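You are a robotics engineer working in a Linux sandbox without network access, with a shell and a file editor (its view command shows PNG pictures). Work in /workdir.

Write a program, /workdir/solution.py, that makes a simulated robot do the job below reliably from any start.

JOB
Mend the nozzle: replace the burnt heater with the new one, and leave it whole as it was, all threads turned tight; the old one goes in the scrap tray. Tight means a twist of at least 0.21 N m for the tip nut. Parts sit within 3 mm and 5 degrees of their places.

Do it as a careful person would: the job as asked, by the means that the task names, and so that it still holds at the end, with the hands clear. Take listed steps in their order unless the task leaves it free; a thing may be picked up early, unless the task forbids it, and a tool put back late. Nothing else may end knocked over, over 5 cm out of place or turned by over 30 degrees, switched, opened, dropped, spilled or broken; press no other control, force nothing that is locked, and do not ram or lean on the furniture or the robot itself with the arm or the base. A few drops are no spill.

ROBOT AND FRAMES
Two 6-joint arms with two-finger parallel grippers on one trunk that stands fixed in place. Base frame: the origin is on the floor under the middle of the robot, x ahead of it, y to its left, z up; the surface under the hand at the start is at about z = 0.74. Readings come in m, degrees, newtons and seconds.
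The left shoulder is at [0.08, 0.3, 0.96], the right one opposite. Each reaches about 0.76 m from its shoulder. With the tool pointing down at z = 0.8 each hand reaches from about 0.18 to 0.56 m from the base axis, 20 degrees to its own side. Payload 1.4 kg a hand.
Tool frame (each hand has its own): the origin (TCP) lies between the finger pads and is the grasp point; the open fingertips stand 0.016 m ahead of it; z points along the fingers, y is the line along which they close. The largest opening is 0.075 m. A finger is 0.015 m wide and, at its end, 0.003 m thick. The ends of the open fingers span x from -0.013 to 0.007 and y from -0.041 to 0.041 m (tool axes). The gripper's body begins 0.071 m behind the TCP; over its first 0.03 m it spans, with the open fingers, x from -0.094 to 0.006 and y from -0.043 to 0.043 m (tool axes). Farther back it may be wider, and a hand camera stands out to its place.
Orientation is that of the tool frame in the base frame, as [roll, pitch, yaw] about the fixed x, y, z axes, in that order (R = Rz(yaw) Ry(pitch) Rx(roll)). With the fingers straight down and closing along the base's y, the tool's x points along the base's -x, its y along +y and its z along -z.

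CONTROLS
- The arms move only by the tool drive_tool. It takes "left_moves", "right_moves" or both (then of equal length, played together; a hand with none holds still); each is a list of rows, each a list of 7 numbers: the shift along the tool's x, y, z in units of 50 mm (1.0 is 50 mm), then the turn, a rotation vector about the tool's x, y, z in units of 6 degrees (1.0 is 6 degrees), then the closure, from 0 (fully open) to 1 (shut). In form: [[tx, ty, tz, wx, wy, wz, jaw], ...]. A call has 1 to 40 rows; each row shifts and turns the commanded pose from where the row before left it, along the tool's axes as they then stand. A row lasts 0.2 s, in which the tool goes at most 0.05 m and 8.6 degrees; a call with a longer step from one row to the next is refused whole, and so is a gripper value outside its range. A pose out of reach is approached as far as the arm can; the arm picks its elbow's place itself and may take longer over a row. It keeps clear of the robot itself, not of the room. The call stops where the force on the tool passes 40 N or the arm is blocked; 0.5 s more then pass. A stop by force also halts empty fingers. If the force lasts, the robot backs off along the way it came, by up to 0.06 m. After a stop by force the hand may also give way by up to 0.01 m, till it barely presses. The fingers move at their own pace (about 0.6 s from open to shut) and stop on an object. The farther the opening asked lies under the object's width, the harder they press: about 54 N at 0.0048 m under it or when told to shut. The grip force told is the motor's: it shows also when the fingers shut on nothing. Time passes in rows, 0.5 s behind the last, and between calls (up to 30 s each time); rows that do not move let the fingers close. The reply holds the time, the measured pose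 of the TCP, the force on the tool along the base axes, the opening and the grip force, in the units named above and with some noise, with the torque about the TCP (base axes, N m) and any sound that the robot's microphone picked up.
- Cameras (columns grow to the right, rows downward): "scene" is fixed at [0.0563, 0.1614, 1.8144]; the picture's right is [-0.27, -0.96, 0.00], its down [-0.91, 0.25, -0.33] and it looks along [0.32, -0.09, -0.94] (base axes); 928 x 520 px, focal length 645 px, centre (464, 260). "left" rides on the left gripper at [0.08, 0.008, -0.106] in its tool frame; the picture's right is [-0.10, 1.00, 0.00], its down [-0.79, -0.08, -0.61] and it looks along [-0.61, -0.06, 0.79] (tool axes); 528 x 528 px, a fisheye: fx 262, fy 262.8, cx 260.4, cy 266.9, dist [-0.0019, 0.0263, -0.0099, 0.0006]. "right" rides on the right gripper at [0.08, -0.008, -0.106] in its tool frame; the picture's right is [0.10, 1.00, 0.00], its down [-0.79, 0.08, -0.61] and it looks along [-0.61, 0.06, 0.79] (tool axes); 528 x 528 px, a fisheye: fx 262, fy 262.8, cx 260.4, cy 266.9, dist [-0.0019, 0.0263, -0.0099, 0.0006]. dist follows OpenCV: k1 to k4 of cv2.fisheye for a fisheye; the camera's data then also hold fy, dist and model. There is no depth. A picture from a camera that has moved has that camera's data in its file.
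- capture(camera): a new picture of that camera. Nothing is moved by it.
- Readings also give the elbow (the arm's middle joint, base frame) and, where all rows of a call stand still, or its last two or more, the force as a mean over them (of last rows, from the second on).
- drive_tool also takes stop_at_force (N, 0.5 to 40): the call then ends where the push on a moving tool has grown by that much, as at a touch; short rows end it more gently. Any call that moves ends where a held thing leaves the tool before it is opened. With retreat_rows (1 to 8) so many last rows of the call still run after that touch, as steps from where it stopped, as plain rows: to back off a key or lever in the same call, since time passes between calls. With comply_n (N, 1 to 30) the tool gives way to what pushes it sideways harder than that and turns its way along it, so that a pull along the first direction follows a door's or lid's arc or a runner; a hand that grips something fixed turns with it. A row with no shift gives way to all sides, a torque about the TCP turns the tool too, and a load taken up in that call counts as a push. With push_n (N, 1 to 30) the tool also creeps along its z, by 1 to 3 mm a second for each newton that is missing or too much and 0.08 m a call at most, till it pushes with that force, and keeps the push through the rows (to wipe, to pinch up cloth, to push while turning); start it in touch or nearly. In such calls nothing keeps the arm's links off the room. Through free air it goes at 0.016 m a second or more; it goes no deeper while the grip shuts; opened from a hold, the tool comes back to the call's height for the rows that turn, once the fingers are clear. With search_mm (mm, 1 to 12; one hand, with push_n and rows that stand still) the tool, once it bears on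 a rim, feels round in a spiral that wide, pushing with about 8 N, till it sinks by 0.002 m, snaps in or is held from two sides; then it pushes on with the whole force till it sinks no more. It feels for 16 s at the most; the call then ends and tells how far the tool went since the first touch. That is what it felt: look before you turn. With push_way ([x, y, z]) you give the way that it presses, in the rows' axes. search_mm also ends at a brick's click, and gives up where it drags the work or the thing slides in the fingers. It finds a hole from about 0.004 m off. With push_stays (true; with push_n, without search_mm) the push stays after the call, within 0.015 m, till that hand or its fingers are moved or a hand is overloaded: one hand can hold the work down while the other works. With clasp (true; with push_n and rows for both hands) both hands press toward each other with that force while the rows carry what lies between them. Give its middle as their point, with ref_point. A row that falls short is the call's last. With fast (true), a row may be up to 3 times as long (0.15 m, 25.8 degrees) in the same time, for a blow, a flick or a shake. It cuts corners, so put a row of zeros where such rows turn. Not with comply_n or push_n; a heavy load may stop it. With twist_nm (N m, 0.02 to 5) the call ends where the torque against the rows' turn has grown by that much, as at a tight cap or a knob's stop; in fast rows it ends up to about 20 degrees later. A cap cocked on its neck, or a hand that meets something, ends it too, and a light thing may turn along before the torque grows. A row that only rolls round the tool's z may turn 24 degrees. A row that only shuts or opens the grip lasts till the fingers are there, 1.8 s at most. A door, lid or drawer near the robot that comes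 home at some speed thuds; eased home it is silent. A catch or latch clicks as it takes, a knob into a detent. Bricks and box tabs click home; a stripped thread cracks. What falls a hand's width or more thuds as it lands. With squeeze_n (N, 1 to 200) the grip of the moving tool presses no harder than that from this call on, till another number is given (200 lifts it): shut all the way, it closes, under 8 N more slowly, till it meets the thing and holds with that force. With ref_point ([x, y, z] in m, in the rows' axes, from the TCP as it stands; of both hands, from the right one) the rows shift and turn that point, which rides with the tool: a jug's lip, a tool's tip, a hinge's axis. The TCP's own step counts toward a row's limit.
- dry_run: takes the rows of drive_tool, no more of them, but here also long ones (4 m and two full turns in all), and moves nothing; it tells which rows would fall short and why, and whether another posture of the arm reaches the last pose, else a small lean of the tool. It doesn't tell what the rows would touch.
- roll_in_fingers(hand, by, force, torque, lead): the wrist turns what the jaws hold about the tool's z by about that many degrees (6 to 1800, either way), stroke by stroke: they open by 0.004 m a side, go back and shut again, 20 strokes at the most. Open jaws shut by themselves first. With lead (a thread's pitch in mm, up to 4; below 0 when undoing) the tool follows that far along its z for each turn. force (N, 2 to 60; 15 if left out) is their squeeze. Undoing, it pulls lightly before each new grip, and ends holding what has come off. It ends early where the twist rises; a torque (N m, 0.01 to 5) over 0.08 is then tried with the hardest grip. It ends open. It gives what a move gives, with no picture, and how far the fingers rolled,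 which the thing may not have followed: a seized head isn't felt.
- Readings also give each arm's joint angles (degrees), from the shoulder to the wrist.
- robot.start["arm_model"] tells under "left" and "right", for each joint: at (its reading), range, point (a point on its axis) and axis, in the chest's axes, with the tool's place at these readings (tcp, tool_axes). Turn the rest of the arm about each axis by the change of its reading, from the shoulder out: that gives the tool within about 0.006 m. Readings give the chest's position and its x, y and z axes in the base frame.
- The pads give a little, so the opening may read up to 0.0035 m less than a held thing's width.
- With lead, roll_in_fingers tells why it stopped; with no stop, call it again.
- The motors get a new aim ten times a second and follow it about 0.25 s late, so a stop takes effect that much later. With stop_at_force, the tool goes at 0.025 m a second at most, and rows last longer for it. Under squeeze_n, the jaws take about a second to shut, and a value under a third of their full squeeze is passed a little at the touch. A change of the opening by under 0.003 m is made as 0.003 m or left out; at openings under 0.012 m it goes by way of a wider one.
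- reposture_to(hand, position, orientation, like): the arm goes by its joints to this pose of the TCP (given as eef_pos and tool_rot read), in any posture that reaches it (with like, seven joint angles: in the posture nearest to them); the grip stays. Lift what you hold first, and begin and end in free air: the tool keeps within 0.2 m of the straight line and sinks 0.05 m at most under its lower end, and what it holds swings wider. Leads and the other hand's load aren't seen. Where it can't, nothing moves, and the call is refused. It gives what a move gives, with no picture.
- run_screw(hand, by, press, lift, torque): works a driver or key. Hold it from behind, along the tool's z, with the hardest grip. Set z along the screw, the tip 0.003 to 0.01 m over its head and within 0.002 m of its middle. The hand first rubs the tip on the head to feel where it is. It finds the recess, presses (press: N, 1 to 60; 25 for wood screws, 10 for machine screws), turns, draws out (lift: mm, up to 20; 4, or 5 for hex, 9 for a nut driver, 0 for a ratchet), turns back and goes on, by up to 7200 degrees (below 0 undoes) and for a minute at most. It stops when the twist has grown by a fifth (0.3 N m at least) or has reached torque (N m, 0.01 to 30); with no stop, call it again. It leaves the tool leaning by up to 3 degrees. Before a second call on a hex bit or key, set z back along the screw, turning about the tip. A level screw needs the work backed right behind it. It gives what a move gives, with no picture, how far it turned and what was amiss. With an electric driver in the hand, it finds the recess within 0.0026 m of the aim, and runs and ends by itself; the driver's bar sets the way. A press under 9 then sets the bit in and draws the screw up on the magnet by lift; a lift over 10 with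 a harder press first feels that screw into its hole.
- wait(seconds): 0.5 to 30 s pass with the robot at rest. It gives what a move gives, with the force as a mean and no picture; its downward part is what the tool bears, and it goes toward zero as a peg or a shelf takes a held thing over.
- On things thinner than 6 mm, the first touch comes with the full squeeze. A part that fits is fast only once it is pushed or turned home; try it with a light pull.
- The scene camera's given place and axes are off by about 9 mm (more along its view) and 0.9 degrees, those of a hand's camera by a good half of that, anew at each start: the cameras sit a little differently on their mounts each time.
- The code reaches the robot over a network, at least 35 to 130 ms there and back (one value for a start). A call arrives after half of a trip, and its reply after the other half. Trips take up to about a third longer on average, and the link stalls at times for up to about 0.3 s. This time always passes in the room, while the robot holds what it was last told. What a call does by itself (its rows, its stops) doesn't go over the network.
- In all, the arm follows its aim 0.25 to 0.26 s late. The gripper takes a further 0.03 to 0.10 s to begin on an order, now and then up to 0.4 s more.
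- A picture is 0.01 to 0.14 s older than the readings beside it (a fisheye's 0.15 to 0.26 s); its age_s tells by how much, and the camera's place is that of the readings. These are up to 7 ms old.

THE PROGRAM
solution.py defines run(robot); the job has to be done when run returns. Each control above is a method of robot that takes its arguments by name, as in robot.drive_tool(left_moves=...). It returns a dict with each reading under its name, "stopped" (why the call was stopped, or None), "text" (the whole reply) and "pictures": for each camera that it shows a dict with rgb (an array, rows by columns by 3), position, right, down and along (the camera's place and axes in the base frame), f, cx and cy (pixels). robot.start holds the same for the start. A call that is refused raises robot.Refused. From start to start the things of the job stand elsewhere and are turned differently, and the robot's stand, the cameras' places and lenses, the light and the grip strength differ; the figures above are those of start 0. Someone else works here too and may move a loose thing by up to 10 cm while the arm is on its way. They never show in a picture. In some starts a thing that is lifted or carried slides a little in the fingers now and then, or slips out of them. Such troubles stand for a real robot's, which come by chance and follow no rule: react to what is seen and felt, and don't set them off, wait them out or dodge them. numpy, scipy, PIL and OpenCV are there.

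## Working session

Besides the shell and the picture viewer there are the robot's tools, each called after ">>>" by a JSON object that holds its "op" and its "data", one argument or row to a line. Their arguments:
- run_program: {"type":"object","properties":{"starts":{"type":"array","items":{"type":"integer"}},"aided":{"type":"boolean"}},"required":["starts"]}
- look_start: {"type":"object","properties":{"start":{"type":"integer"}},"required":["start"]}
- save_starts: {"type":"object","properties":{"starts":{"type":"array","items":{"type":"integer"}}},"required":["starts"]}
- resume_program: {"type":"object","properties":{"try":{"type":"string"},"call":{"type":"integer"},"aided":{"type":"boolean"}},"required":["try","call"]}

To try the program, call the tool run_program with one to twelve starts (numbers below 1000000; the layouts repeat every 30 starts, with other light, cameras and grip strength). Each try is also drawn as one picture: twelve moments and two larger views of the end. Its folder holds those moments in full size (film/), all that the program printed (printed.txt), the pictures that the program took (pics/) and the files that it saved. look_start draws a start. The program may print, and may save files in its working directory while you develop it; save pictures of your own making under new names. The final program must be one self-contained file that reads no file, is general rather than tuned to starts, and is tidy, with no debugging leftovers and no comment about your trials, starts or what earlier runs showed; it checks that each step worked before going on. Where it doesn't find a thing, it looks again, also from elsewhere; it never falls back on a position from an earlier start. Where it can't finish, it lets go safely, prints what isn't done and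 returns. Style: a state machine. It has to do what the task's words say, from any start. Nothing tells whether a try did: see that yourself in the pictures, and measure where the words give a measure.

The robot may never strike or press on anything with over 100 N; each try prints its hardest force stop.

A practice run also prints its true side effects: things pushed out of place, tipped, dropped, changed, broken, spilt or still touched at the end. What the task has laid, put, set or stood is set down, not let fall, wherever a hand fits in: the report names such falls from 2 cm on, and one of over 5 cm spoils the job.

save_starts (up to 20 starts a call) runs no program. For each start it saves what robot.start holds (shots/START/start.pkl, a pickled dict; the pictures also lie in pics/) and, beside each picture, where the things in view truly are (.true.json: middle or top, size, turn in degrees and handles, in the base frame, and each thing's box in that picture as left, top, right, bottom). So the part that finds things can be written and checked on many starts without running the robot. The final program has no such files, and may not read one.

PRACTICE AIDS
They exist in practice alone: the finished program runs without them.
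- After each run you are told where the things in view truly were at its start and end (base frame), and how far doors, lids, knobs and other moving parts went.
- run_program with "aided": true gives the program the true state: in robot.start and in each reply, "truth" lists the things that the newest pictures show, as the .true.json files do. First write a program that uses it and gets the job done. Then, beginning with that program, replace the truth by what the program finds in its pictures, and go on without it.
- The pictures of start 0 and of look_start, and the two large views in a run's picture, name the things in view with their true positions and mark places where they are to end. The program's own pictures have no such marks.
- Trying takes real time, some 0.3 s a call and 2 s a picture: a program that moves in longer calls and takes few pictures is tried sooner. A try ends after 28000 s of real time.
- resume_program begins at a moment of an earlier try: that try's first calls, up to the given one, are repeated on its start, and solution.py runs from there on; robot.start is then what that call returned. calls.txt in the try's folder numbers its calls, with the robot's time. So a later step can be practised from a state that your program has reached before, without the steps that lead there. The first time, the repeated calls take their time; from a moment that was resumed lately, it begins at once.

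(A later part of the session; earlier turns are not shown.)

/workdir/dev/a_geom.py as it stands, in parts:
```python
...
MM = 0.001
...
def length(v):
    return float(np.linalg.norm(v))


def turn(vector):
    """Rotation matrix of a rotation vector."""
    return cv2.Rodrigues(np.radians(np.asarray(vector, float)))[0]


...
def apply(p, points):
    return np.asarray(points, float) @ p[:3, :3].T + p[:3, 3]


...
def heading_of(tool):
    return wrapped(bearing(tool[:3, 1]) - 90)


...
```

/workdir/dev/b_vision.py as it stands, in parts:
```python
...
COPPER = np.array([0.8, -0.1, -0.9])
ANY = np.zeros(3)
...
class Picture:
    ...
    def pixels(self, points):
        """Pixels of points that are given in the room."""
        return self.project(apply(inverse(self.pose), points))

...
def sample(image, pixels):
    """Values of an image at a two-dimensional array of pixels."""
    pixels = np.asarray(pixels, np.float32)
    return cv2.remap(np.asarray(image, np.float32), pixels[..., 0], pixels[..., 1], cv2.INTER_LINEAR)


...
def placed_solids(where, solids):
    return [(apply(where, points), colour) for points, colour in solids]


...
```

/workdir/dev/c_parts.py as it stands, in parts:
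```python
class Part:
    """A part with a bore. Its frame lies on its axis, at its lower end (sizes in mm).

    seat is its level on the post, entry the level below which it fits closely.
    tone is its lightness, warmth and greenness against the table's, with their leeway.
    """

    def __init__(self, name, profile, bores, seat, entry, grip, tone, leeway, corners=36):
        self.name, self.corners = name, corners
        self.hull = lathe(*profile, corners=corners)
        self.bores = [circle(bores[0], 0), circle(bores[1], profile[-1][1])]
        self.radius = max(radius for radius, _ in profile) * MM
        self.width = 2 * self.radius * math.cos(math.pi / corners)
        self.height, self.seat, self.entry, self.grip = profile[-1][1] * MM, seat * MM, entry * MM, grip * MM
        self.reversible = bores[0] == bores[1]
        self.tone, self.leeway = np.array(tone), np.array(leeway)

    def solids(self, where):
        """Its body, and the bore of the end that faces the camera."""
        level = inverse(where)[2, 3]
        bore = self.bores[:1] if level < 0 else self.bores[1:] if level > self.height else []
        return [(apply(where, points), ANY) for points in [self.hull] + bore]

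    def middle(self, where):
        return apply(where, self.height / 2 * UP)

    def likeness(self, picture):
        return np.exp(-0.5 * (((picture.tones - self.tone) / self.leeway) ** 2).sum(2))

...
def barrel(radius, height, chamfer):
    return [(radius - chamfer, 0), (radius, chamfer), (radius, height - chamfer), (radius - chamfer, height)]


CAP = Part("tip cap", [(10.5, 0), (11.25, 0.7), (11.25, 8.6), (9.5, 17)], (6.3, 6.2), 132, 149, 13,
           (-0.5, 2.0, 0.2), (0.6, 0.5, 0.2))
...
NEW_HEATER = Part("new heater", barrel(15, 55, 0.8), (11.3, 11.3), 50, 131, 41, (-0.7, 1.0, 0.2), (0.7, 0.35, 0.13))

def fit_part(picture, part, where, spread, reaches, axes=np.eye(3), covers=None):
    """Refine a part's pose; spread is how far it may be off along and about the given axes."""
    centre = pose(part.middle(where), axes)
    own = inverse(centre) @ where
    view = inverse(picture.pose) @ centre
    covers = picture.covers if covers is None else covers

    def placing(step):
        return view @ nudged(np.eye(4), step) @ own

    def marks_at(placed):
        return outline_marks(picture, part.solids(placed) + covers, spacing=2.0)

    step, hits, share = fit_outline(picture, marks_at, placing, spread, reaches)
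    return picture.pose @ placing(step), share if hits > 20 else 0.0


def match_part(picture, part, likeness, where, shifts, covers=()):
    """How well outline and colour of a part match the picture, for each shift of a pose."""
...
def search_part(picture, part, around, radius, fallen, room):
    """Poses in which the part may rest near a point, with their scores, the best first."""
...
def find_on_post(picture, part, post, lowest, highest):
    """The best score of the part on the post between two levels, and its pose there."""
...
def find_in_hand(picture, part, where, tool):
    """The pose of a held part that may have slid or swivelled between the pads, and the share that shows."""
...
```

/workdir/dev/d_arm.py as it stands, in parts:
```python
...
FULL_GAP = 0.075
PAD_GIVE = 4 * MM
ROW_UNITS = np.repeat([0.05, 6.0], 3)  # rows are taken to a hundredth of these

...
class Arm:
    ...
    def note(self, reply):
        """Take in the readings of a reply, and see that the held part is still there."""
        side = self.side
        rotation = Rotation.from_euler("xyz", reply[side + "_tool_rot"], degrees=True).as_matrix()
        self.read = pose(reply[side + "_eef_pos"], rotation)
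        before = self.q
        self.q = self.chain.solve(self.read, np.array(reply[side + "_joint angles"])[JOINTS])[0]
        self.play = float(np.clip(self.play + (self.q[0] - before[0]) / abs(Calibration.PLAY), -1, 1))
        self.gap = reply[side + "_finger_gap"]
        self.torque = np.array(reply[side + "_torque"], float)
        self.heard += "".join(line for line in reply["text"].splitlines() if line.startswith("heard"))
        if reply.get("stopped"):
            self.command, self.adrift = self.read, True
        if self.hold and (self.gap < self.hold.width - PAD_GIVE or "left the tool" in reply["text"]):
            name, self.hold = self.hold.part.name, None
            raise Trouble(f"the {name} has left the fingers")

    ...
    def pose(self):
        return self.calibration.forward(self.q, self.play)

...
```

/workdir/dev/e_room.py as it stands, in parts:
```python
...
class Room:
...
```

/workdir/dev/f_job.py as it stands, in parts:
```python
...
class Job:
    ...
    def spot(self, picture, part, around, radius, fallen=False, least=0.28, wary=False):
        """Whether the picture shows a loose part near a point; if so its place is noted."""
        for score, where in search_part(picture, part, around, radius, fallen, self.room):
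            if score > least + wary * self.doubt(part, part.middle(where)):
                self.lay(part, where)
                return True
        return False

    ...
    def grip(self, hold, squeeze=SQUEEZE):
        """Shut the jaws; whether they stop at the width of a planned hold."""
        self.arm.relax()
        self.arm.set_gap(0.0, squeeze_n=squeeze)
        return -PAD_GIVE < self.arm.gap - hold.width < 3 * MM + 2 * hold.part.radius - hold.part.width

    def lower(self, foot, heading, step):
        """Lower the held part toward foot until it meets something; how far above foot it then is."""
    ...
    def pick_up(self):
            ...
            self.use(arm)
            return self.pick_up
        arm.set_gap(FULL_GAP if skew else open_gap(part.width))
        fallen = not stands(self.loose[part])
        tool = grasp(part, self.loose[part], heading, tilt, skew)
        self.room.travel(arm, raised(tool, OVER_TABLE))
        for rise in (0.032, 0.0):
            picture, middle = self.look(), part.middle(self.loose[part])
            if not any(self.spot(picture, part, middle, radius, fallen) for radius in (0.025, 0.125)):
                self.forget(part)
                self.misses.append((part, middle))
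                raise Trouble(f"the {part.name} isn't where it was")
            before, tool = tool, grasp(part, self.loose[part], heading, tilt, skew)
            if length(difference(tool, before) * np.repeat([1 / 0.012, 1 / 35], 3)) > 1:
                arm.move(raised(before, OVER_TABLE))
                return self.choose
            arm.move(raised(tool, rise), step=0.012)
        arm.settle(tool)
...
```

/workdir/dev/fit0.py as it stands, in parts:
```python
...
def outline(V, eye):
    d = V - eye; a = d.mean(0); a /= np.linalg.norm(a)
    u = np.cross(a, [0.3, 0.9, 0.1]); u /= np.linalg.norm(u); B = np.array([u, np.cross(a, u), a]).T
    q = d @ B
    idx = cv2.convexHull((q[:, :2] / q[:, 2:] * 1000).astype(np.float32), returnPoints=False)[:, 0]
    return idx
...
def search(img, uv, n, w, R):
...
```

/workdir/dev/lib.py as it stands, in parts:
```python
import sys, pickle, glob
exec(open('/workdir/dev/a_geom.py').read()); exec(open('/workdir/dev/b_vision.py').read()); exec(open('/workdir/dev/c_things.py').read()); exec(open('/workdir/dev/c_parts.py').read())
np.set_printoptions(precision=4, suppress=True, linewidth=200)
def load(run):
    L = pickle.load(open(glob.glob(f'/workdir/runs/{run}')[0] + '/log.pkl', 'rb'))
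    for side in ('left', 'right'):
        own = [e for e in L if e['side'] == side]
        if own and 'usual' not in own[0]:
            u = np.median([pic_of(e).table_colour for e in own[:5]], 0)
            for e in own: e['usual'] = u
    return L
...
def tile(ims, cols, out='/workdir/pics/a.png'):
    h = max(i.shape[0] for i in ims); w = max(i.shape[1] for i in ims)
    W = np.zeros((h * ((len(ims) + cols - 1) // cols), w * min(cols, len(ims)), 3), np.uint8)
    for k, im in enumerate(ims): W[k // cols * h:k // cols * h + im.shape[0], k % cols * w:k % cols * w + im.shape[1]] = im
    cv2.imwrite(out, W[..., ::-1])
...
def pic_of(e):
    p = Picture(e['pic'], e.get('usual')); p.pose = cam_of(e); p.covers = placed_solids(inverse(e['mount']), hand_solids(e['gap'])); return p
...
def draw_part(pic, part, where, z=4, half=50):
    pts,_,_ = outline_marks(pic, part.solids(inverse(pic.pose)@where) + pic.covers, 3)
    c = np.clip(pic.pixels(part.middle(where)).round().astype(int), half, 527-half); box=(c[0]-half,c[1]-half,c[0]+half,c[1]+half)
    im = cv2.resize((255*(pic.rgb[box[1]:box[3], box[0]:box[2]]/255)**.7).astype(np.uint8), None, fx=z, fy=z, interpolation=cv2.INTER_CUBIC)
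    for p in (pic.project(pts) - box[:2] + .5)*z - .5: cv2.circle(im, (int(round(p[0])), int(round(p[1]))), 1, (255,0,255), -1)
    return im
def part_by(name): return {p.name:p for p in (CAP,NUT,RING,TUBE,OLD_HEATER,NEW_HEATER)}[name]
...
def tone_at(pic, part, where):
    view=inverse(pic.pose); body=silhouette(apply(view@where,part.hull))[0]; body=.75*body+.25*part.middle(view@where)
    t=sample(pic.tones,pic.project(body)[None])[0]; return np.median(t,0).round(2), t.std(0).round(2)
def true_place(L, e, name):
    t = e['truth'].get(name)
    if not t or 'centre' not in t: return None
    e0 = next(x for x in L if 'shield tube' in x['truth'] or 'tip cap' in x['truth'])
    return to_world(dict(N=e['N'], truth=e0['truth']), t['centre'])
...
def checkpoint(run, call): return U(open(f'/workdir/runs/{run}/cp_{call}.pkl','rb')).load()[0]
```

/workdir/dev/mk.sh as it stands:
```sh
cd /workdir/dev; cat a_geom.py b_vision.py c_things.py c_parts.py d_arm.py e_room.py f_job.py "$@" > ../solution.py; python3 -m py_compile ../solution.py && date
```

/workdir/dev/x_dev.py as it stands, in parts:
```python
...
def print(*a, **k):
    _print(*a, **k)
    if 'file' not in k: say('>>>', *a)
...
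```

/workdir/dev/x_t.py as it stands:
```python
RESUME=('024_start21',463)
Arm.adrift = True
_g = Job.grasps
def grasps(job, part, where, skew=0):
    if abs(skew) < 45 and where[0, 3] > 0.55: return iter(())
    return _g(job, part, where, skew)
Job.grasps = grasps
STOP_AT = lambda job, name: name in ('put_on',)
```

```bash
cd /workdir/runs && cut -c1-230 030_start21/dev.txt | grep -v " n=.*gap=....\s*$" 
```

```text
[ 463    0.0] == recover part=new heater arm=left stack=0 cpu=0
[ 465  739.1] == pick_up part=new heater arm=left stack=0 cpu=0
[ 467  746.2] == pick_up part=new heater arm=right stack=0 cpu=2
[ 472  754.5]   look#0 sighted=True trim=[ 0.7  0.8 -0.4  0.1 -0.2  0.1]
[ 472  754.5]   spot new heater r=0.025 -> True [597.4 -82.3 752.5] axis=[-0.79  0.61 -0.  ] err=[ 1.1 -0.  -2.5] truetilt=90 scores=[(0.65, 0), (0.65, 0), (0.14, 0), (0.13, 0)]
[ 475  757.3]   look#1 sighted=True trim=[ 0.3  0.2  1.2 -1.  -0.4 -0.1]
[ 475  757.3]   spot new heater r=0.025 -> True [597.  -82.8 755.7] axis=[-0.8   0.6  -0.01] err=[ 0.5 -1.   0.5] truetilt=90 scores=[(0.64, 0), (0.23, 0), (0.12, 0), (0.07, 0)]
[ 480  763.2]       r n=0 grip=[ 103.3 -117.1   15.2] hd=53.3 lag=[-0.1 -0.   0.2 -0.1  0.1  0. ] F=[-0. -1.  0.] Mz=-0.03 gap=54.7 {'squeeze_n': 40}
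[ 483  765.8]   look#2 sighted=True trim=[ 0.3  0.1 -0.8  0.   0.  -0. ] held share=0.85 foot_in_tool=[ -2.  -27.3   6.8] axis=[0.006 1.    0.006] lean=88.6 foot=[ 120.1 -134.9   64.3] err=[0.4 0.8 0. ] truetilt=91
[ 483  765.8] == park part=new heater arm=right stack=0 cpu=4
[ 487  773.2]   look#3 sighted=False trim=[ 0.3  0.1 -0.8  0.   0.  -0. ] held share=0.85 foot_in_tool=[ -1.7 -27.4   6. ] axis=[0.005 1.    0.011] lean=90.6 foot=[-105.   -76.5   75.3] err=[ 0.5 -1.7  0. ] truetilt=89
[ 497  784.5]   look#4 sighted=True trim=[ 0.8  0.1 -1.7  0.2 -0.   0.2]
[ 497  784.5]   spot new heater r=0.075 -> True [367.1 -23.7 752.1] axis=[-0.71  0.71 -0.  ] err=[ 1.   0.5 -3. ] truetilt=90 scores=[(0.67, 0), (0.18, 0), (0.15, 0), (0.13, 0)]
[ 497  784.5] == pick_up part=new heater arm=right stack=0 cpu=5
[ 498  790.7] == pick_up part=new heater arm=left stack=0 cpu=5
[ 502  798.7]   look#5 sighted=True trim=[ 1.1  1.4 -1.   0.1 -0.  -0.3]
[ 502  798.7]   spot new heater r=0.025 -> False False ('true', array([346.6,  -4.8, 755. ]), 90, [(0.27, 0), (0.1, 0), (0.08, 0), (0.06, 0)])
[ 502  798.7]   spot new heater r=0.125 -> False False ('true', array([346.6,  -4.8, 755. ]), 90, [(0.27, 0), (0.1, 0), (0.08, 0), (0.06, 0)])
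[ 502  798.7] >>> Trouble: the new heater isn't where it was.
[ 502  798.7] == recover part=new heater arm=left stack=0 cpu=6
[ 504  801.3] == seek part=new heater arm=left stack=0 cpu=6
[ 507  807.2]   look#6 sighted=True trim=[ 0.5  0.4 -0.8  0.3  0.   0.2]
[ 507  807.2]   spot new heater r=0.3 -> False False ('true', array([346.6,  -4.8, 755. ]), 90, [(0.31, 0), (0.18, 0), (0.14, 0), (0.11, 0)])
[ 510  813.0]   look#7 sighted=True trim=[-0.3  0.6 -0.8  0.3 -0.1  0.1]
[ 510  813.0]   spot new heater r=0.3 -> False False ('true', array([346.6,  -4.8, 755. ]), 90, [(0.44, 0), (0.16, 0), (0.15, 0), (0.13, 0)])
[ 513  822.1]   look#8 sighted=True trim=[-2.4 -0.3 -1.1  0.1 -0.1  0. ]
[ 513  822.1]   spot new heater r=0.3 -> False False ('true', array([346.6,  -4.8, 755. ]), 90, [(0.28, 0), (0.23, 0), (0.14, 0), (0.13, 0)])
[ 516  827.5]   look#9 sighted=True trim=[-1.  -0.7  0.4  0.3  0.1  0. ]
[ 516  827.5]   spot new heater r=0.3 -> False False ('true', array([346.6,  -4.8, 755. ]), 90, [(0.34, 0), (0.23, 0), (0.15, 1), (0.15, 0)])
[ 519  831.4]   look#10 sighted=True trim=[-0.5  0.4  1.6 -0.2 -0.1 -0. ]
[ 519  831.4]   spot new heater r=0.3 -> False False ('true', array([346.6,  -4.8, 755. ]), 90, [(0.28, 0), (0.17, 0), (0.17, 0), (0.15, 1)])
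[ 522  837.2]   look#11 sighted=True trim=[-0.6  0.4  0.7 -0.1 -0.3 -0. ]
[ 522  837.2]   spot new heater r=0.3 -> False False ('true', array([346.6,  -4.8, 755. ]), 90, [(0.0, 1), (0.0, 0), (0.0, 0), (0.0, 0)])
[ 525  846.0]   look#12 sighted=True trim=[-1.4  0.5  0.7 -0.3 -0.1  0.2]
[ 525  846.0]   spot new heater r=0.3 -> False False ('true', array([346.6,  -4.8, 755. ]), 90, [(0.32, 0), (0.3, 0), (0.2, 0), (0.12, 0)])
[ 528  851.3]   look#13 sighted=True trim=[-1.6 -0.7  2.4  0.1  0.   0. ]
[ 528  851.3]   spot new heater r=0.3 -> False False ('true', array([346.6,  -4.8, 755. ]), 90, [(0.37, 0), (0.26, 0), (0.12, 1), (0.09, 0)])
[ 531  856.3]   look#14 sighted=False trim=[-1.6 -0.7  2.4  0.1  0.   0. ]
[ 531  856.3]   spot new heater r=0.3 -> False False ('true', array([346.6,  -4.8, 755. ]), 90, [])
[ 534  861.8]   look#15 sighted=False trim=[-1.6 -0.7  2.4  0.1  0.   0. ]
[ 534  861.8]   spot new heater r=0.3 -> False False ('true', array([346.6,  -4.8, 755. ]), 90, [])
[ 537  870.4]   look#16 sighted=False trim=[-1.6 -0.7  2.4  0.1  0.   0. ]
[ 537  870.4]   spot new heater r=0.3 -> False False ('true', array([346.6,  -4.8, 755. ]), 90, [(0.12, 0), (0.1, 0), (0.05, 0), (0.0, 0)])
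[ 540  875.9]   look#17 sighted=False trim=[-1.6 -0.7  2.4  0.1  0.   0. ]
[ 540  875.9]   spot new heater r=0.3 -> False False ('true', array([346.6,  -4.8, 755. ]), 90, [])
[ 543  881.0]   look#18 sighted=True trim=[-0.7 -0.5 -0.4 -0.1 -0.2 -0. ]
[ 543  881.0]   spot new heater r=0.3 -> False False ('true', array([346.6,  -4.8, 755. ]), 90, [(0.32, 0), (0.15, 0), (0.13, 0), (0.08, 1)])
[ 546  886.8]   look#19 sighted=True trim=[ 0.2 -0.2 -0.1  0.2 -0.1  0. ]
[ 546  886.8]   spot new heater r=0.3 -> False False ('true', array([346.6,  -4.8, 755. ]), 90, [(0.42, 0), (0.41, 0), (0.13, 0), (0.09, 1)])
[ 549  895.6]   look#20 sighted=True trim=[-0.7 -1.1 -0.7  0.1  0.   0.3]
[ 549  895.6]   spot new heater r=0.3 -> False False ('true', array([346.6,  -4.8, 755. ]), 90, [(0.32, 0), (0.32, 0), (0.11, 0), (0.11, 0)])
[ 552  901.2]   look#21 sighted=True trim=[-0.2 -0.2  0.5  0.   0.1 -0.1]
[ 552  901.2]   spot new heater r=0.3 -> False False ('true', array([346.6,  -4.8, 755. ]), 90, [(0.34, 0), (0.2, 0), (0.16, 0), (0.07, 0)])
[ 556  911.9]   look#22 sighted=False trim=[ 0.8  0.1 -1.7  0.2 -0.   0.2]
[ 556  911.9]   spot new heater r=0.3 -> False False ('true', array([346.6,  -4.8, 755. ]), 90, [(0.37, 0), (0.36, 0), (0.13, 0), (0.07, 0)])
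[ 559  917.8]   look#23 sighted=True trim=[-0.1 -1.2  0.1  0.4 -0.  -0.1]
[ 559  917.8]   spot new heater r=0.3 -> False False ('true', array([346.6,  -4.8, 755. ]), 90, [(0.36, 0), (0.16, 0), (0.12, 0), (0.09, 0)])
[ 562  926.5]   look#24 sighted=True trim=[ 0.1 -1.3  0.7  0.  -0.2 -0.2]
[ 562  926.5]   spot new heater r=0.3 -> False False ('true', array([346.6,  -4.8, 755. ]), 90, [(0.39, 0), (0.37, 0), (0.14, 0), (0.12, 1)])
[ 565  932.0]   look#25 sighted=False trim=[ 0.1 -1.3  0.7  0.  -0.2 -0.2]
[ 565  932.0]   spot new heater r=0.3 -> False False ('true', array([346.6,  -4.8, 755. ]), 90, [(0.5, 0), (0.37, 0), (0.26, 0), (0.16, 0)])
[ 568  936.8]   look#26 sighted=False trim=[ 0.1 -1.3  0.7  0.  -0.2 -0.2]
[ 568  936.8]   spot new heater r=0.3 -> False False ('true', array([346.6,  -4.8, 755. ]), 90, [(0.0, 0)])
[ 571  942.5]   look#27 sighted=False trim=[ 0.1 -1.3  0.7  0.  -0.2 -0.2]
[ 571  942.5]   spot new heater r=0.3 -> False False ('true', array([346.6,  -4.8, 755. ]), 90, [(0.22, 0), (0.17, 0), (0.15, 0), (0.0, 0)])
[ 574  951.2]   look#28 sighted=False trim=[ 0.1 -1.3  0.7  0.  -0.2 -0.2]
[ 574  951.2]   spot new heater r=0.3 -> False False ('true', array([346.6,  -4.8, 755. ]), 90, [(0.15, 1), (0.11, 0), (0.11, 0), (0.11, 0)])
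[ 577  956.6]   look#29 sighted=False trim=[ 0.1 -1.3  0.7  0.  -0.2 -0.2]
[ 577  956.6]   spot new heater r=0.3 -> False False ('true', array([346.6,  -4.8, 755. ]), 90, [(0.0, 0), (0.0, 0), (0.0, 0), (0.0, 0)])
[ 580  962.0]   look#30 sighted=True trim=[-1.2 -0.1  0.9  0.2 -0.3 -0.2]
[ 580  962.0]   spot new heater r=0.3 -> False False ('true', array([346.6,  -4.8, 755. ]), 90, [(0.35, 0), (0.34, 0), (0.16, 0), (0.08, 0)])
[ 583  967.7]   look#31 sighted=True trim=[-0.7 -0.1 -0.4  0.2 -0.  -0.1]
[ 583  967.7]   spot new heater r=0.3 -> False False ('true', array([346.6,  -4.8, 755. ]), 90, [(0.35, 0), (0.17, 1), (0.14, 0), (0.08, 0)])
[ 586  976.6]   look#32 sighted=True trim=[-0.1  0.4 -1.1 -0.  -0.2  0. ]
[ 586  976.6]   spot new heater r=0.3 -> False False ('true', array([346.6,  -4.8, 755. ]), 90, [(0.3, 0), (0.21, 0), (0.1, 1), (0.04, 0)])
[ 589  982.1]   look#33 sighted=True trim=[-1.2 -1.1  0.5  0.1 -0.2 -0.1]
[ 589  982.1]   spot new heater r=0.3 -> False False ('true', array([346.6,  -4.8, 755. ]), 90, [(0.5, 0), (0.49, 0), (0.12, 0), (0.11, 0)])
[ 589  982.1] == seek part=new heater arm=right stack=0 cpu=19
[ 592  985.5]   look#34 sighted=False trim=[-1.2 -1.1  0.5  0.1 -0.2 -0.1]
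[ 592  985.5]   spot new heater r=0.3 -> True [365.7 -24.2 751.7] axis=[-0.69  0.72 -0.  ] err=[-0.1  0.3 -3.3] truetilt=90 scores=[(0.5, 0), (0.49, 0), (0.48, 0), (0.48, 0)]
[ 592  985.5] == pick_up part=new heater arm=right stack=0 cpu=19
[ 593  991.4] == pick_up part=new heater arm=left stack=0 cpu=20
[ 597  999.5]   look#35 sighted=True trim=[ 1.3  1.4 -0.5  0.1 -0.  -0.3]
[ 597  999.5]   spot new heater r=0.025 -> True [367.7 -26.  753.1] axis=[-0.71  0.71  0.02] err=[ 1.6 -1.8 -1.5] truetilt=90 scores=[(0.29, 0), (0.09, 0), (0.09, 0), (0.07, 0)]
[ 600 1002.3]   look#36 sighted=True trim=[ 1.4  1.6  0.2  0.   0.1 -0.4]
[ 600 1002.3]   spot new heater r=0.025 -> False False ('true', array([346.6,  -4.8, 755. ]), 90, [(0.27, 0), (0.12, 0), (0.11, 0), (0.08, 0)])
[ 600 1002.3]   spot new heater r=0.125 -> False False ('true', array([346.6,  -4.8, 755. ]), 90, [(0.27, 0), (0.12, 0), (0.11, 0), (0.08, 0)])
[ 600 1002.3] >>> Trouble: the new heater isn't where it was.
[ 600 1002.3] == recover part=new heater arm=left stack=0 cpu=21
[ 602 1005.3] == seek part=new heater arm=left stack=0 cpu=21
[ 605 1011.4]   look#37 sighted=True trim=[ 0.9  0.3 -0.5  0.2  0.1  0.2]
[ 605 1011.4]   spot new heater r=0.3 -> False False ('true', array([346.6,  -4.8, 755. ]), 90, [(0.39, 0), (0.38, 0), (0.18, 0), (0.14, 1)])
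[ 608 1017.3]   look#38 sighted=True trim=[ 0.1  0.5 -0.3  0.4 -0.1 -0. ]
[ 608 1017.3]   spot new heater r=0.3 -> False False ('true', array([346.6,  -4.8, 755. ]), 90, [(0.38, 0), (0.2, 0), (0.16, 0), (0.15, 0)])
[ 611 1026.1]   look#39 sighted=True trim=[-2.2 -0.3 -1.2  0.2 -0.   0. ]
[ 611 1026.1]   spot new heater r=0.3 -> False False ('true', array([346.6,  -4.8, 755. ]), 90, [(0.22, 0), (0.17, 0), (0.16, 0), (0.08, 0)])
[ 614 1031.5]   look#40 sighted=True trim=[-0.9 -1.1  0.6  0.3  0.1  0.1]
[ 614 1031.5]   spot new heater r=0.3 -> False False ('true', array([346.6,  -4.8, 755. ]), 90, [(0.31, 0), (0.27, 0), (0.17, 1), (0.11, 0)])
[ 617 1035.3]   look#41 sighted=True trim=[-0.1  0.2  2.  -0.1  0.  -0. ]
[ 617 1035.3]   spot new heater r=0.3 -> False False ('true', array([346.6,  -4.8, 755. ]), 90, [(0.32, 0), (0.15, 0), (0.14, 0), (0.13, 1)])
[ 620 1041.2]   look#42 sighted=True trim=[-0.5  0.4  0.8 -0.1 -0.3  0. ]
[ 620 1041.2]   spot new heater r=0.3 -> False False ('true', array([346.6,  -4.8, 755. ]), 90, [(0.0, 1), (0.0, 0), (0.0, 0), (0.0, 0)])
[ 623 1049.8]   look#43 sighted=True trim=[-1.5  0.2  0.7 -0.4 -0.1  0.3]
[ 623 1049.8]   spot new heater r=0.3 -> False False ('true', array([346.6,  -4.8, 755. ]), 90, [(0.3, 0), (0.3, 0), (0.18, 0), (0.15, 0)])
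[ 626 1055.3]   look#44 sighted=True trim=[-1.5 -0.8  2.3 -0.   0.1  0.1]
[ 626 1055.3]   spot new heater r=0.3 -> False False ('true', array([346.6,  -4.8, 755. ]), 90, [(0.33, 0), (0.23, 0), (0.21, 0), (0.17, 1)])
[ 629 1060.1]   look#45 sighted=False trim=[-1.5 -0.8  2.3 -0.   0.1  0.1]
[ 629 1060.1]   spot new heater r=0.3 -> False False ('true', array([346.6,  -4.8, 755. ]), 90, [])
[ 632 1065.6]   look#46 sighted=False trim=[-1.5 -0.8  2.3 -0.   0.1  0.1]
[ 632 1065.6]   spot new heater r=0.3 -> False False ('true', array([346.6,  -4.8, 755. ]), 90, [])
[ 635 1074.4]   look#47 sighted=False trim=[-1.5 -0.8  2.3 -0.   0.1  0.1]
[ 635 1074.4]   spot new heater r=0.3 -> False False ('true', array([346.6,  -4.8, 755. ]), 90, [(0.1, 0), (0.08, 0), (0.08, 0), (0.0, 0)])
[ 638 1079.8]   look#48 sighted=False trim=[-1.5 -0.8  2.3 -0.   0.1  0.1]
[ 638 1079.8]   spot new heater r=0.3 -> False False ('true', array([346.6,  -4.8, 755. ]), 90, [])
[ 641 1085.1]   look#49 sighted=True trim=[-0.7 -0.7 -0.3 -0.1 -0.2  0. ]
[ 641 1085.1]   spot new heater r=0.3 -> False False ('true', array([346.6,  -4.8, 755. ]), 90, [(0.23, 0), (0.18, 0), (0.18, 0), (0.09, 1)])
[ 644 1090.8]   look#50 sighted=True trim=[-0.2 -0.2 -0.3  0.2 -0.3 -0. ]
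[ 644 1090.8]   spot new heater r=0.3 -> False False ('true', array([346.6,  -4.8, 755. ]), 90, [(0.34, 0), (0.33, 0), (0.1, 0), (0.09, 0)])
[ 647 1099.7]   look#51 sighted=True trim=[-0.9 -1.2 -0.6  0.1  0.1  0.2]
[ 647 1099.7]   spot new heater r=0.3 -> False False ('true', array([346.6,  -4.8, 755. ]), 90, [(0.34, 0), (0.34, 0), (0.33, 0), (0.09, 0)])
[ 650 1105.3]   look#52 sighted=True trim=[-0.5 -0.6  0.5  0.1  0.2  0. ]
[ 650 1105.3]   spot new heater r=0.3 -> False False ('true', array([346.6,  -4.8, 755. ]), 90, [(0.23, 0), (0.21, 0), (0.1, 0), (0.09, 1)])
[ 654 1115.9]   look#53 sighted=False trim=[-1.2 -1.1  0.5  0.1 -0.2 -0.1]
[ 654 1115.9]   spot new heater r=0.3 -> False False ('true', array([346.6,  -4.8, 755. ]), 90, [(0.4, 0), (0.2, 0), (0.18, 0), (0.13, 0)])
[ 657 1121.7]   look#54 sighted=True trim=[-0.1 -1.4 -0.7  0.5 -0.  -0.1]
[ 657 1121.7]   spot new heater r=0.3 -> False False ('true', array([346.6,  -4.8, 755. ]), 90, [(0.34, 0), (0.15, 0), (0.15, 0), (0.09, 0)])
[ 660 1130.5]   look#55 sighted=True trim=[ 0.7 -0.9  0.3 -0.1 -0.1 -0.1]
[ 660 1130.5]   spot new heater r=0.3 -> False False ('true', array([346.6,  -4.8, 755. ]), 90, [(0.37, 0), (0.37, 0), (0.22, 0), (0.11, 1)])
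[ 663 1136.0]   look#56 sighted=False trim=[ 0.7 -0.9  0.3 -0.1 -0.1 -0.1]
[ 663 1136.0]   spot new heater r=0.3 -> False False ('true', array([346.6,  -4.8, 755. ]), 90, [(0.44, 0), (0.24, 0), (0.16, 0), (0.15, 0)])
[ 666 1140.8]   look#57 sighted=False trim=[ 0.7 -0.9  0.3 -0.1 -0.1 -0.1]
[ 666 1140.8]   spot new heater r=0.3 -> False False ('true', array([346.6,  -4.8, 755. ]), 90, [(0.0, 0), (0.0, 0)])
[ 669 1146.4]   look#58 sighted=False trim=[ 0.7 -0.9  0.3 -0.1 -0.1 -0.1]
[ 669 1146.4]   spot new heater r=0.3 -> False False ('true', array([346.6,  -4.8, 755. ]), 90, [(0.18, 0), (0.13, 0), (0.11, 0), (0.0, 0)])
[ 672 1155.3]   look#59 sighted=False trim=[ 0.7 -0.9  0.3 -0.1 -0.1 -0.1]
[ 672 1155.3]   spot new heater r=0.3 -> False False ('true', array([346.6,  -4.8, 755. ]), 90, [(0.16, 1), (0.12, 0), (0.12, 0), (0.12, 0)])
[ 675 1160.7]   look#60 sighted=False trim=[ 0.7 -0.9  0.3 -0.1 -0.1 -0.1]
[ 675 1160.7]   spot new heater r=0.3 -> False False ('true', array([346.6,  -4.8, 755. ]), 90, [(0.0, 0), (0.0, 0), (0.0, 0), (0.0, 0)])
[ 678 1166.1]   look#61 sighted=True trim=[-0.9  0.2  1.   0.1 -0.2 -0.1]
[ 678 1166.1]   spot new heater r=0.3 -> False False ('true', array([346.6,  -4.8, 755. ]), 90, [(0.33, 0), (0.17, 0), (0.15, 0), (0.09, 0)])
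[ 681 1171.9]   look#62 sighted=True trim=[-0.7 -0.2 -0.   0.2  0.  -0.1]
[ 681 1171.9]   spot new heater r=0.3 -> False False ('true', array([346.6,  -4.8, 755. ]), 90, [(0.33, 0), (0.17, 1), (0.12, 0), (0.11, 0)])
[ 684 1180.8]   look#63 sighted=True trim=[ 0.6  0.2 -1.2 -0.1 -0.1 -0. ]
[ 684 1180.8]   spot new heater r=0.3 -> False False ('true', array([346.6,  -4.8, 755. ]), 90, [(0.36, 0), (0.35, 0), (0.08, 1), (0.0, 0)])
[ 687 1186.0]   look#64 sighted=False trim=[ 0.6  0.2 -1.2 -0.1 -0.1 -0. ]
[ 687 1186.0]   spot new heater r=0.3 -> False False ('true', array([346.6,  -4.8, 755. ]), 90, [(0.42, 0), (0.41, 0), (0.39, 0), (0.13, 0)])
[ 687 1186.0] == seek part=new heater arm=right stack=0 cpu=33
[ 690 1189.4]   look#65 sighted=False trim=[ 0.6  0.2 -1.2 -0.1 -0.1 -0. ]
[ 690 1189.4]   spot new heater r=0.3 -> True [365.6 -24.7 750.8] axis=[-0.71  0.7   0.  ] err=[-0.7 -0.7 -4.2] truetilt=90 scores=[(0.45, 0), (0.44, 0), (0.25, 0), (0.13, 0)]
[ 690 1189.4] == pick_up part=new heater arm=right stack=0 cpu=34
[ 691 1195.3] == pick_up part=new heater arm=left stack=0 cpu=34
[ 695 1203.6]   look#66 sighted=True trim=[ 1.2  1.3 -0.2 -0.1 -0.  -0.4]
[ 695 1203.6]   spot new heater r=0.025 -> True [367.8 -25.9 753. ] axis=[-0.71  0.71  0.01] err=[ 1.7 -1.7 -1.6] truetilt=90 scores=[(0.28, 0), (0.09, 0), (0.09, 0), (0.06, 0)]
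[ 698 1206.5]   look#67 sighted=True trim=[ 1.5  1.5 -0.1  0.   0.1 -0.4]
[ 698 1206.5]   spot new heater r=0.025 -> True [369.9 -28.6 753.1] axis=[-0.71  0.7  -0.01] err=[ 3.8 -4.4 -2.2] truetilt=90 scores=[(0.36, 0), (0.13, 0), (0.13, 0), (0.11, 0)]
[ 702 1212.1]       l n=0 grip=[-130.   -51.4   12.9] hd=-44.7 lag=[-0.1  0.   0.1 -0.1 -0.  -0. ] F=[-0.  1. -0.] Mz=-0.03 gap=29.2 {'squeeze_n': 40}
[ 705 1214.8]   look#68 sighted=True trim=[ 0.6  1.  -0.4  0.1  0.  -0.2] held share=0.74 foot_in_tool=[-26.2  -0.3  28.7] axis=[ 0.741  0.009 -0.671] lean=88.2 foot=[-112.6  -70.8   71.3] err=[-0.8 -0.7  0.1] truetilt=92
[ 705 1214.8] == park part=new heater arm=left stack=0 cpu=36
[ 708 1224.6]   look#69 sighted=True trim=[ 1.   0.8  0.  -0.4 -0.1  0.2] held share=0.83 foot_in_tool=[-25.3  -0.1  28.1] axis=[ 0.738  0.005 -0.675] lean=12.9 foot=[-22.4 260.2  64.5] err=[-1.5  0.5 -1.7] truetilt=167
[ 719 1236.5]   look#70 sighted=True trim=[ 2.  -0.1 -0.5 -0.9 -0.1  0.3]
[ 719 1236.5]   spot new heater r=0.075 -> True [457.2 313.6 736.1] axis=[-0.01 -0.01  1.  ] err=[ 0.4  1.6 -3.4] truetilt=180 scores=[(0.81, 1), (0.08, 0), (0.06, 0), (0.06, 0)]
[ 719 1236.5] == pick_up part=new heater arm=left stack=0 cpu=37
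[ 723 1244.6]   look#71 sighted=False trim=[ 2.  -0.1 -0.5 -0.9 -0.1  0.3]
[ 723 1244.6]   spot new heater r=0.025 -> True [456.8 314.1 736.4] axis=[-0.    0.01  1.  ] err=[ 0.1  2.4 -3.1] truetilt=180 scores=[(0.59, 1)]
[ 726 1247.3]   look#72 sighted=False trim=[ 2.  -0.1 -0.5 -0.9 -0.1  0.3]
[ 726 1247.3]   spot new heater r=0.025 -> True [457.4 313.9 735.3] axis=[0.01 0.   1.  ] err=[ 1.   2.1 -4.2] truetilt=180 scores=[(0.5, 1)]
[ 730 1252.8]       l n=0 grip=[-15.  263.4  35.9] hd=1.9 lag=[ 0.1  0.  -0.   0.   0.1  0. ] F=[-0.  0. -0.] Mz=-0.04 gap=28.9 {'squeeze_n': 40}
[ 733 1255.5]   look#73 sighted=False trim=[ 2.  -0.1 -0.5 -0.9 -0.1  0.3] held share=0.76 foot_in_tool=[13.4 -0.3 42.9] axis=[-0.333  0.008 -0.943] lean=0.7 foot=[-18.9 263.1  56. ] err=[-0.4  1.2 -1.5] truetilt=179
[ 733 1255.5] == put_on part=new heater arm=left stack=0 cpu=39
```

```bash
cd /workdir/dev && cat > t15.py <<'EOF'
exec(open('/workdir/dev/lib.py').read())
L = load('030_start21'); job = checkpoint('030_start21', 498); part = NEW_HEATER
ims = []
for k in (4, 5, 36, 67, 8, 10, 12, 20):
    e = L[k]; pic = pic_of(e)
    r = search_part(pic, part, np.array([.3466, -.005, .755]), 0.025, True, job.room)
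    s, w = r[0]
    w2, share = fit_part(pic, part, w, [4*MM,4*MM,2.5*MM,.8,.8,8], (2,2))
    lk = part.likeness(pic)
    print(k, round(s,2), 'share', round(share,2), 'match', match_part(pic, part, lk, w, np.zeros((1,3))).round(2), 'outline only', match_part(pic, part, lk*0+1, w, np.zeros((1,3))).round(2), tone_at(pic, part, w))
    ims.append(draw_part(pic, part, w, 3, 55))
tile(ims, 4)
EOF
python3 t15.py
```

```text
4 0.67 share 0.97 match [0.69] outline only [0.88] (array([-0.14,  0.97,  0.22], dtype=float32), array([0.48, 0.24, 0.07], dtype=float32))
5 0.26 share 0.52 match [0.61] outline only [0.88] (array([-0.68,  1.2 ,  0.23], dtype=float32), array([0.55, 0.46, 0.09], dtype=float32))
36 0.31 share 0.54 match [0.58] outline only [0.82] (array([-0.44,  1.33,  0.23], dtype=float32), array([0.44, 0.42, 0.09], dtype=float32))
67 0.3 share 0.51 match [0.56] outline only [0.81] (array([-0.44,  1.31,  0.23], dtype=float32), array([0.42, 0.4 , 0.08], dtype=float32))
8 0.23 share 0.4 match [0.58] outline only [0.74] (array([-0.13,  1.12,  0.25], dtype=float32), array([0.31, 0.18, 0.05], dtype=float32))
10 0.28 share 0.47 match [0.58] outline only [0.73] (array([-0.5 ,  1.13,  0.23], dtype=float32), array([0.59, 0.26, 0.05], dtype=float32))
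12 0.3 share 0.58 match [0.53] outline only [0.64] (array([-0.13,  1.09,  0.25], dtype=float32), array([0.38, 0.2 , 0.05], dtype=float32))
20 0.32 share 0.63 match [0.54] outline only [0.72] (array([0.15, 0.88, 0.18], dtype=float32), array([0.41, 0.16, 0.05], dtype=float32))
```

View /workdir/pics/a.png

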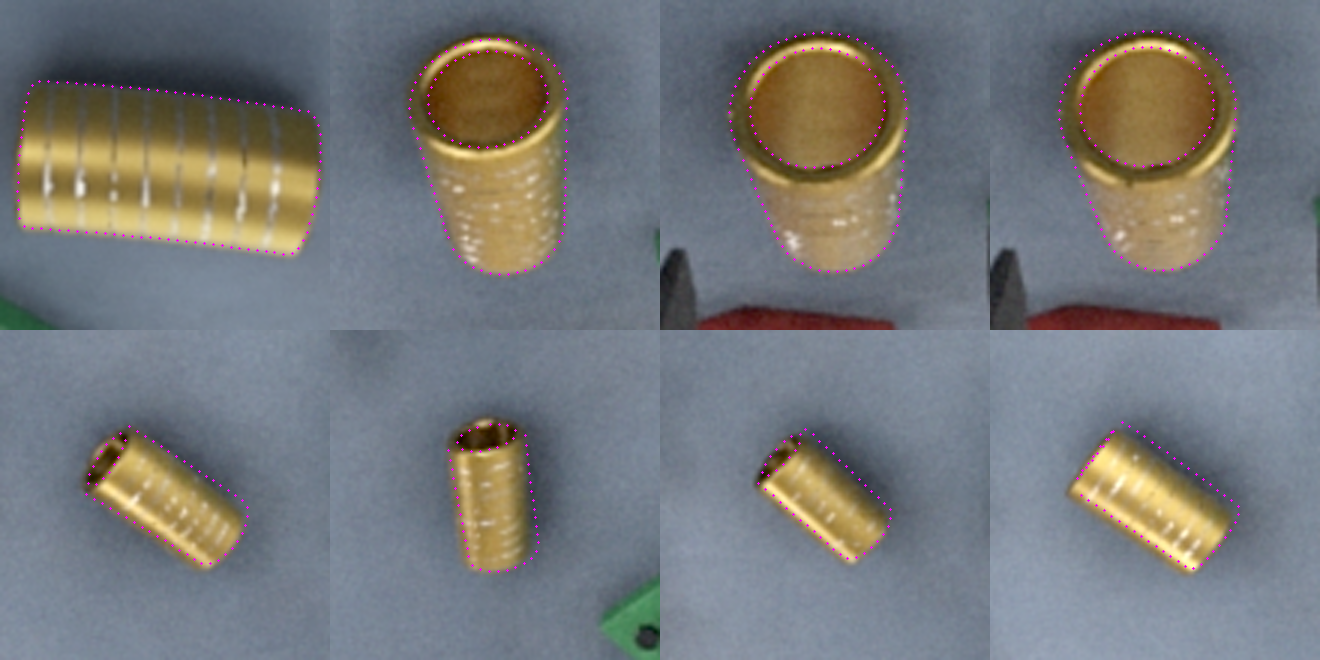

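```bash
cd /workdir/dev && python3 - <<'EOF'
def sub(f, a, b, n=1):
    s = open(f).read(); assert s.count(a) == n, (f, a, s.count(a)); open(f, 'w').write(s.replace(a, b))
f = 'c_parts.py'
sub(f, 'tone, leeway, corners=36):\n        self.name, self.corners = name, corners', 'tone, leeway, corners=36, edge=ANY):\n        self.name, self.corners, self.edge = name, corners, edge')
sub(f, 'return [(apply(where, points), ANY) for points in [self.hull] + bore]', 'return placed_solids(where, [(self.hull, self.edge)] + [(points, ANY) for points in bore])')
EOF
cat > t16.py <<'EOF'
exec(open('/workdir/dev/lib.py').read())
name = sys.argv[1]; part = part_by(name)
opts = eval(sys.argv[2])
runs = [r.split('/')[-1] for r in sorted(glob.glob('/workdir/runs/02[34]_*'))] + ['030_start21']
res = {k: dict(hand=[], table=[], lying=[], post=[]) for k in range(len(opts))}
room = Room()
for run in runs:
    L = load(run)
    if run[:3] == '030': L0 = load('024_start21')
    else: L0 = L
    for e in L:
        t = true_place(L0, e, name)
        if t is None or not e['ok']: continue
        pic = pic_of(e)
        for k, edge in enumerate(opts):
            part.edge = np.array(edge, float)
            if e['hold'] and e['hold'][0] == name:
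                w, sh = find_in_hand(pic, part, e['tool'] @ e['hold'][1], e['tool'])
                res[k]['hand'].append([sh, *((part.middle(w) - t) @ turn([0, 0, heading_of(e['tool'])]) * 1000)])
            elif t[2] < .78 and e['tag'] in ('pick_up', 'park', 'scrap', 'seek', 'survey') and sample(pic.open_view, pic.pixels(t)[None, None])[0, 0] > .5 and length(t - pic.pose[:3, 3]) < .36:
                ly = abs(e['truth'][name]['tilt'] - 90) < 30
                r = search_part(pic, part, t, 0.02, ly, room)
                if r: res[k]['lying' if ly else 'table'].append([r[0][0], *((part.middle(r[0][1]) - t) @ turn([0, 0, heading_of(e['tool'])]) * 1000)])
            elif e['tag'] == 'leave_on' and e['stack'][-1] == name:
                s, w = find_on_post(pic, part, e['N'][:3, 3], part.seat - .003, part.seat + .012)
                res[k]['post'].append([s, *((part.middle(w) - t) * 1000)])
for kind in ('hand', 'table', 'lying', 'post'):
    for k, edge in enumerate(opts):
        a = np.array(res[k][kind])
        if len(a): print(kind, edge, len(a), 'score pct', np.percentile(a[:, 0], [0, 10, 50]).round(2), 'bias', np.median(a[:, 1:], 0).round(1), 'p90 dev', np.percentile(np.abs(a[:, 1:] - np.median(a[:, 1:], 0)), 90, 0).round(1))
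EOF
(python3 t16.py "new heater" "[[0,0,0],[0.8,-0.1,-0.9],[0.5,0.3,-1.0],[0.7,0.4,-0.9]]" > /tmp/a.txt & python3 t16.py "tip cap" "[[0,0,0],[0.8,-0.1,-0.9],[0.9,-0.3,-0.7]]" > /tmp/b.txt; wait; cat /tmp/a.txt /tmp/b.txt)
```

```text
hand [0, 0, 0] 43 score pct [0.62 0.69 0.75] bias [-0.   0.1 -0.6] p90 dev [1.2 1.  1. ]
hand [0.8, -0.1, -0.9] 43 score pct [0.6  0.79 0.82] bias [ 0.1  0.  -0.7] p90 dev [1.1 1.  1.2]
hand [0.5, 0.3, -1.0] 43 score pct [0.64 0.78 0.82] bias [ 0.2  0.  -0.7] p90 dev [1.1 1.  1.2]
hand [0.7, 0.4, -0.9] 43 score pct [0.49 0.63 0.72] bias [ 0.1  0.1 -0.6] p90 dev [1.3 1.1 1.3]
table [0, 0, 0] 162 score pct [0.03 0.05 0.49] bias [ 0.  -0.5 -1.8] p90 dev [5.8 4.1 2.4]
table [0.8, -0.1, -0.9] 162 score pct [0.   0.04 0.55] bias [ 0.2 -0.6 -1.8] p90 dev [5.7 3.2 2. ]
table [0.5, 0.3, -1.0] 162 score pct [0.   0.04 0.55] bias [ 0.3 -0.6 -1.9] p90 dev [5.6 3.1 2.1]
table [0.7, 0.4, -0.9] 162 score pct [0.   0.   0.51] bias [ 0.6 -0.8 -2.2] p90 dev [5.2 2.6 2.5]
lying [0, 0, 0] 37 score pct [0.2  0.25 0.32] bias [ 0.  -0.1 -1.9] p90 dev [3.2 2.1 1.6]
lying [0.8, -0.1, -0.9] 37 score pct [0.39 0.41 0.51] bias [ 1.1 -0.5 -3.5] p90 dev [2.  1.7 2.7]
lying [0.5, 0.3, -1.0] 37 score pct [0.39 0.42 0.5 ] bias [ 1.1 -0.4 -3.5] p90 dev [2.  1.7 2.8]
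lying [0.7, 0.4, -0.9] 37 score pct [0.2  0.33 0.43] bias [ 1.  -0.4 -2.7] p90 dev [3.5 1.7 2.9]
post [0, 0, 0] 15 score pct [0.36 0.38 0.4 ] bias [ 0.1 -0.1 -2. ] p90 dev [0.4 0.3 1.5]
post [0.8, -0.1, -0.9] 15 score pct [0.35 0.36 0.39] bias [ 0.3 -0.1 -2. ] p90 dev [0.5 0.4 1.2]
post [0.5, 0.3, -1.0] 15 score pct [0.35 0.36 0.41] bias [ 0.3 -0.1 -2. ] p90 dev [0.5 0.4 1.5]
post [0.7, 0.4, -0.9] 15 score pct [0.24 0.27 0.32] bias [-0.1 -0.3 -1.3] p90 dev [0.4 0.4 0.8]
hand [0, 0, 0] 68 score pct [0.62 0.68 0.73] bias [-1.7  0.4  0.1] p90 dev [1.  0.7 1.1]
hand [0.8, -0.1, -0.9] 68 score pct [0.63 0.68 0.74] bias [-1.5  0.4 -0. ] p90 dev [1.1 0.7 1.1]
hand [0.9, -0.3, -0.7] 68 score pct [0.62 0.68 0.74] bias [-1.6  0.4  0. ] p90 dev [1.1 0.7 1.1]
table [0, 0, 0] 202 score pct [0.   0.59 0.81] bias [-0.5  0.6 -0. ] p90 dev [0.7 0.9 0.7]
table [0.8, -0.1, -0.9] 202 score pct [0.   0.62 0.85] bias [-0.3  0.6 -0.4] p90 dev [0.7 0.8 0.8]
table [0.9, -0.3, -0.7] 202 score pct [0.   0.62 0.85] bias [-0.4  0.6 -0.3] p90 dev [0.7 0.9 0.7]
post [0, 0, 0] 14 score pct [0.58 0.62 0.68] bias [-0.8  0.1 -0.6] p90 dev [0.2 0.2 0.4]
post [0.8, -0.1, -0.9] 14 score pct [0.59 0.64 0.68] bias [-0.6 -0.1 -0.8] p90 dev [0.2 0.3 0.4]
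post [0.9, -0.3, -0.7] 14 score pct [0.62 0.64 0.68] bias [-0.7 -0.  -0.7] p90 dev [0.2 0.3 0.3]
```

```bash
cd /workdir/dev && python3 - <<'EOF'
def sub(f, a, b, n=1):
    s = open(f).read(); assert s.count(a) == n, (f, a, s.count(a)); open(f, 'w').write(s.replace(a, b))
f = 'c_parts.py'
s = open(f).read(); i = s.index('CAP = Part('); j = s.index('def fit_part(')
s = s[:i] + '''CAP = Part("tip cap", [(10.6, 0), (11.35, 0.7), (11.35, 8.6), (9.6, 17)], (6.35, 6.25), seat=132, entry=149, grip=13,
           tone=(-0.5, 2.0, 0.2), leeway=(0.6, 0.5, 0.2), edge=COPPER)
NUT = Part("tip nut", barrel(16.7, 13, 0.4), (9.4, 9.4), seat=118, entry=132, grip=12.5,
           tone=(-1.2, 0.15, 0), leeway=(0.5, 0.2, 0.12), corners=6)
RING = Part("insulating ring", barrel(18.7, 10, 0.3), (11.4, 11.4), seat=108, entry=131, grip=12.5,
            tone=(0.6, 0.25, 0), leeway=(0.35, 0.2, 0.12))
TUBE = Part("shield tube", barrel(18.45, 50, 0.4), (16, 11.4), seat=58, entry=105, grip=35,
            tone=(-0.2, 0.05, 0), leeway=(0.9, 0.25, 0.15))
OLD_HEATER = Part("burnt heater", barrel(15, 55, 0.8), (11.3, 11.3), seat=50, entry=131, grip=41,
                  tone=(-1.3, 0.5, 0), leeway=(0.5, 0.25, 0.12))
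NEW_HEATER = Part("new heater", barrel(15, 55, 0.8), (11.3, 11.3), seat=50, entry=131, grip=41,
                  tone=(-0.6, 1.05, 0.2), leeway=(0.7, 0.35, 0.13), edge=COPPER)


''' + s[j:]
s = s.replace('''    seat is its level on the post, entry the level below which it fits closely.
    tone is its lightness, warmth and greenness against the table's, with their leeway.
''', '''    seat is its level on the post, entry the level below which it fits closely, grip how high up it is held.
    tone is its lightness, warmth and greenness against the table's, edge the colour that falls off at its outline.
''')
open(f, 'w').write(s)
sub('d_arm.py', 'self.gap < self.hold.width - PAD_GIVE or', 'self.gap < 0.76 * self.hold.width or')
sub('d_arm.py', 'PAD_GIVE = 4 * MM\n', '')
sub('f_job.py', '-PAD_GIVE < self.arm.gap', '-4 * MM < self.arm.gap')
sub('f_job.py', '''            if not any(self.spot(picture, part, middle, radius, fallen) for radius in (0.025, 0.125)):
''', '''            if not (self.spot(picture, part, middle, 0.025, fallen, least=0.22)
                    or self.spot(picture, part, middle, 0.125, fallen)):
''')
EOF
echo > x_t.py; sh mk.sh x_dev.py
cat > sumr.py <<'EOF'
import glob, re, sys
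for d in sorted(glob.glob(f'/workdir/runs/{sys.argv[1]}')):
    L = open(d + '/dev.txt').read().split('\n')
    st = [re.search(r'== (\w+)', l).group(1) for l in L if '] == ' in l]
    tq = [l for l in L if 'Mz=' in l]
    i = max([k for k, l in enumerate(L) if '== tighten' in l] or [0]); j = next((k for k in range(i + 1, len(L)) if '] == ' in L[k]), len(L))
    mz = max([float(re.search(r'Mz=(\S+)', l).group(1)) for l in L[i:j] if 'Mz=' in l] or [0])
    F = max(sum(float(x) ** 2 for x in re.search(r'F=\[(.*?)\]', l).group(1).split()) ** .5 for l in tq)
    print(d.split('/')[-1], L[-2][:13], 'states', len(st), 'seek', st.count('seek'), 'park', st.count('park'), 'Mz', mz, 'Fmax', round(F), '|', ' '.join(l.split('>>> ')[1] for l in L if '>>> ' in l)[:400], '|', [l[14:110].strip() for l in L if '!!' in l and 'snap' not in l and 'twist' not in l.lower()][:4])
EOF
python3 sumr.py '024_start1*' | cut -c1-420
```

```text
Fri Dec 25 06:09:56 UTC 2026
024_start1 [ 899 1191.8] states 47 seek 1 park 6 Mz 0.51 Fmax 17 | Trouble: the shield tube stops 44 mm above its seat. Trouble: the shield tube stops 45 mm above its seat. Trouble: the tip nut has left the fingers. The nozzle is mended. | ["!! None ['heard: pop']", '!! stopped in row 12 (left hand): the held thing left the tool; the commanded pose is now the']
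024_start10 [ 738  993.4] states 41 seek 0 park 5 Mz 0.49 Fmax 10 | The nozzle is mended. | ["!! None ['heard: pop']"]
024_start11 [ 775  992.3] states 35 seek 0 park 4 Mz 0.49 Fmax 19 | The nozzle is mended. | ["!! None ['heard: pop']"]
024_start12 [ 681  958.6] states 38 seek 1 park 4 Mz 0.55 Fmax 16 | Trouble: the tip nut has left the fingers. The nozzle is mended. | ["!! None ['heard: pop']", '!! stopped in row 4 (left hand): the held thing left the tool; the commanded pose is now the']
024_start14 [ 700 1041.5] states 40 seek 0 park 5 Mz 0.59 Fmax 11 | The nozzle is mended. | ["!! None ['heard: pop']"]
024_start18 [ 685 1002.9] states 41 seek 0 park 5 Mz 0.6 Fmax 10 | The nozzle is mended. | ["!! None ['heard: pop']"]
```

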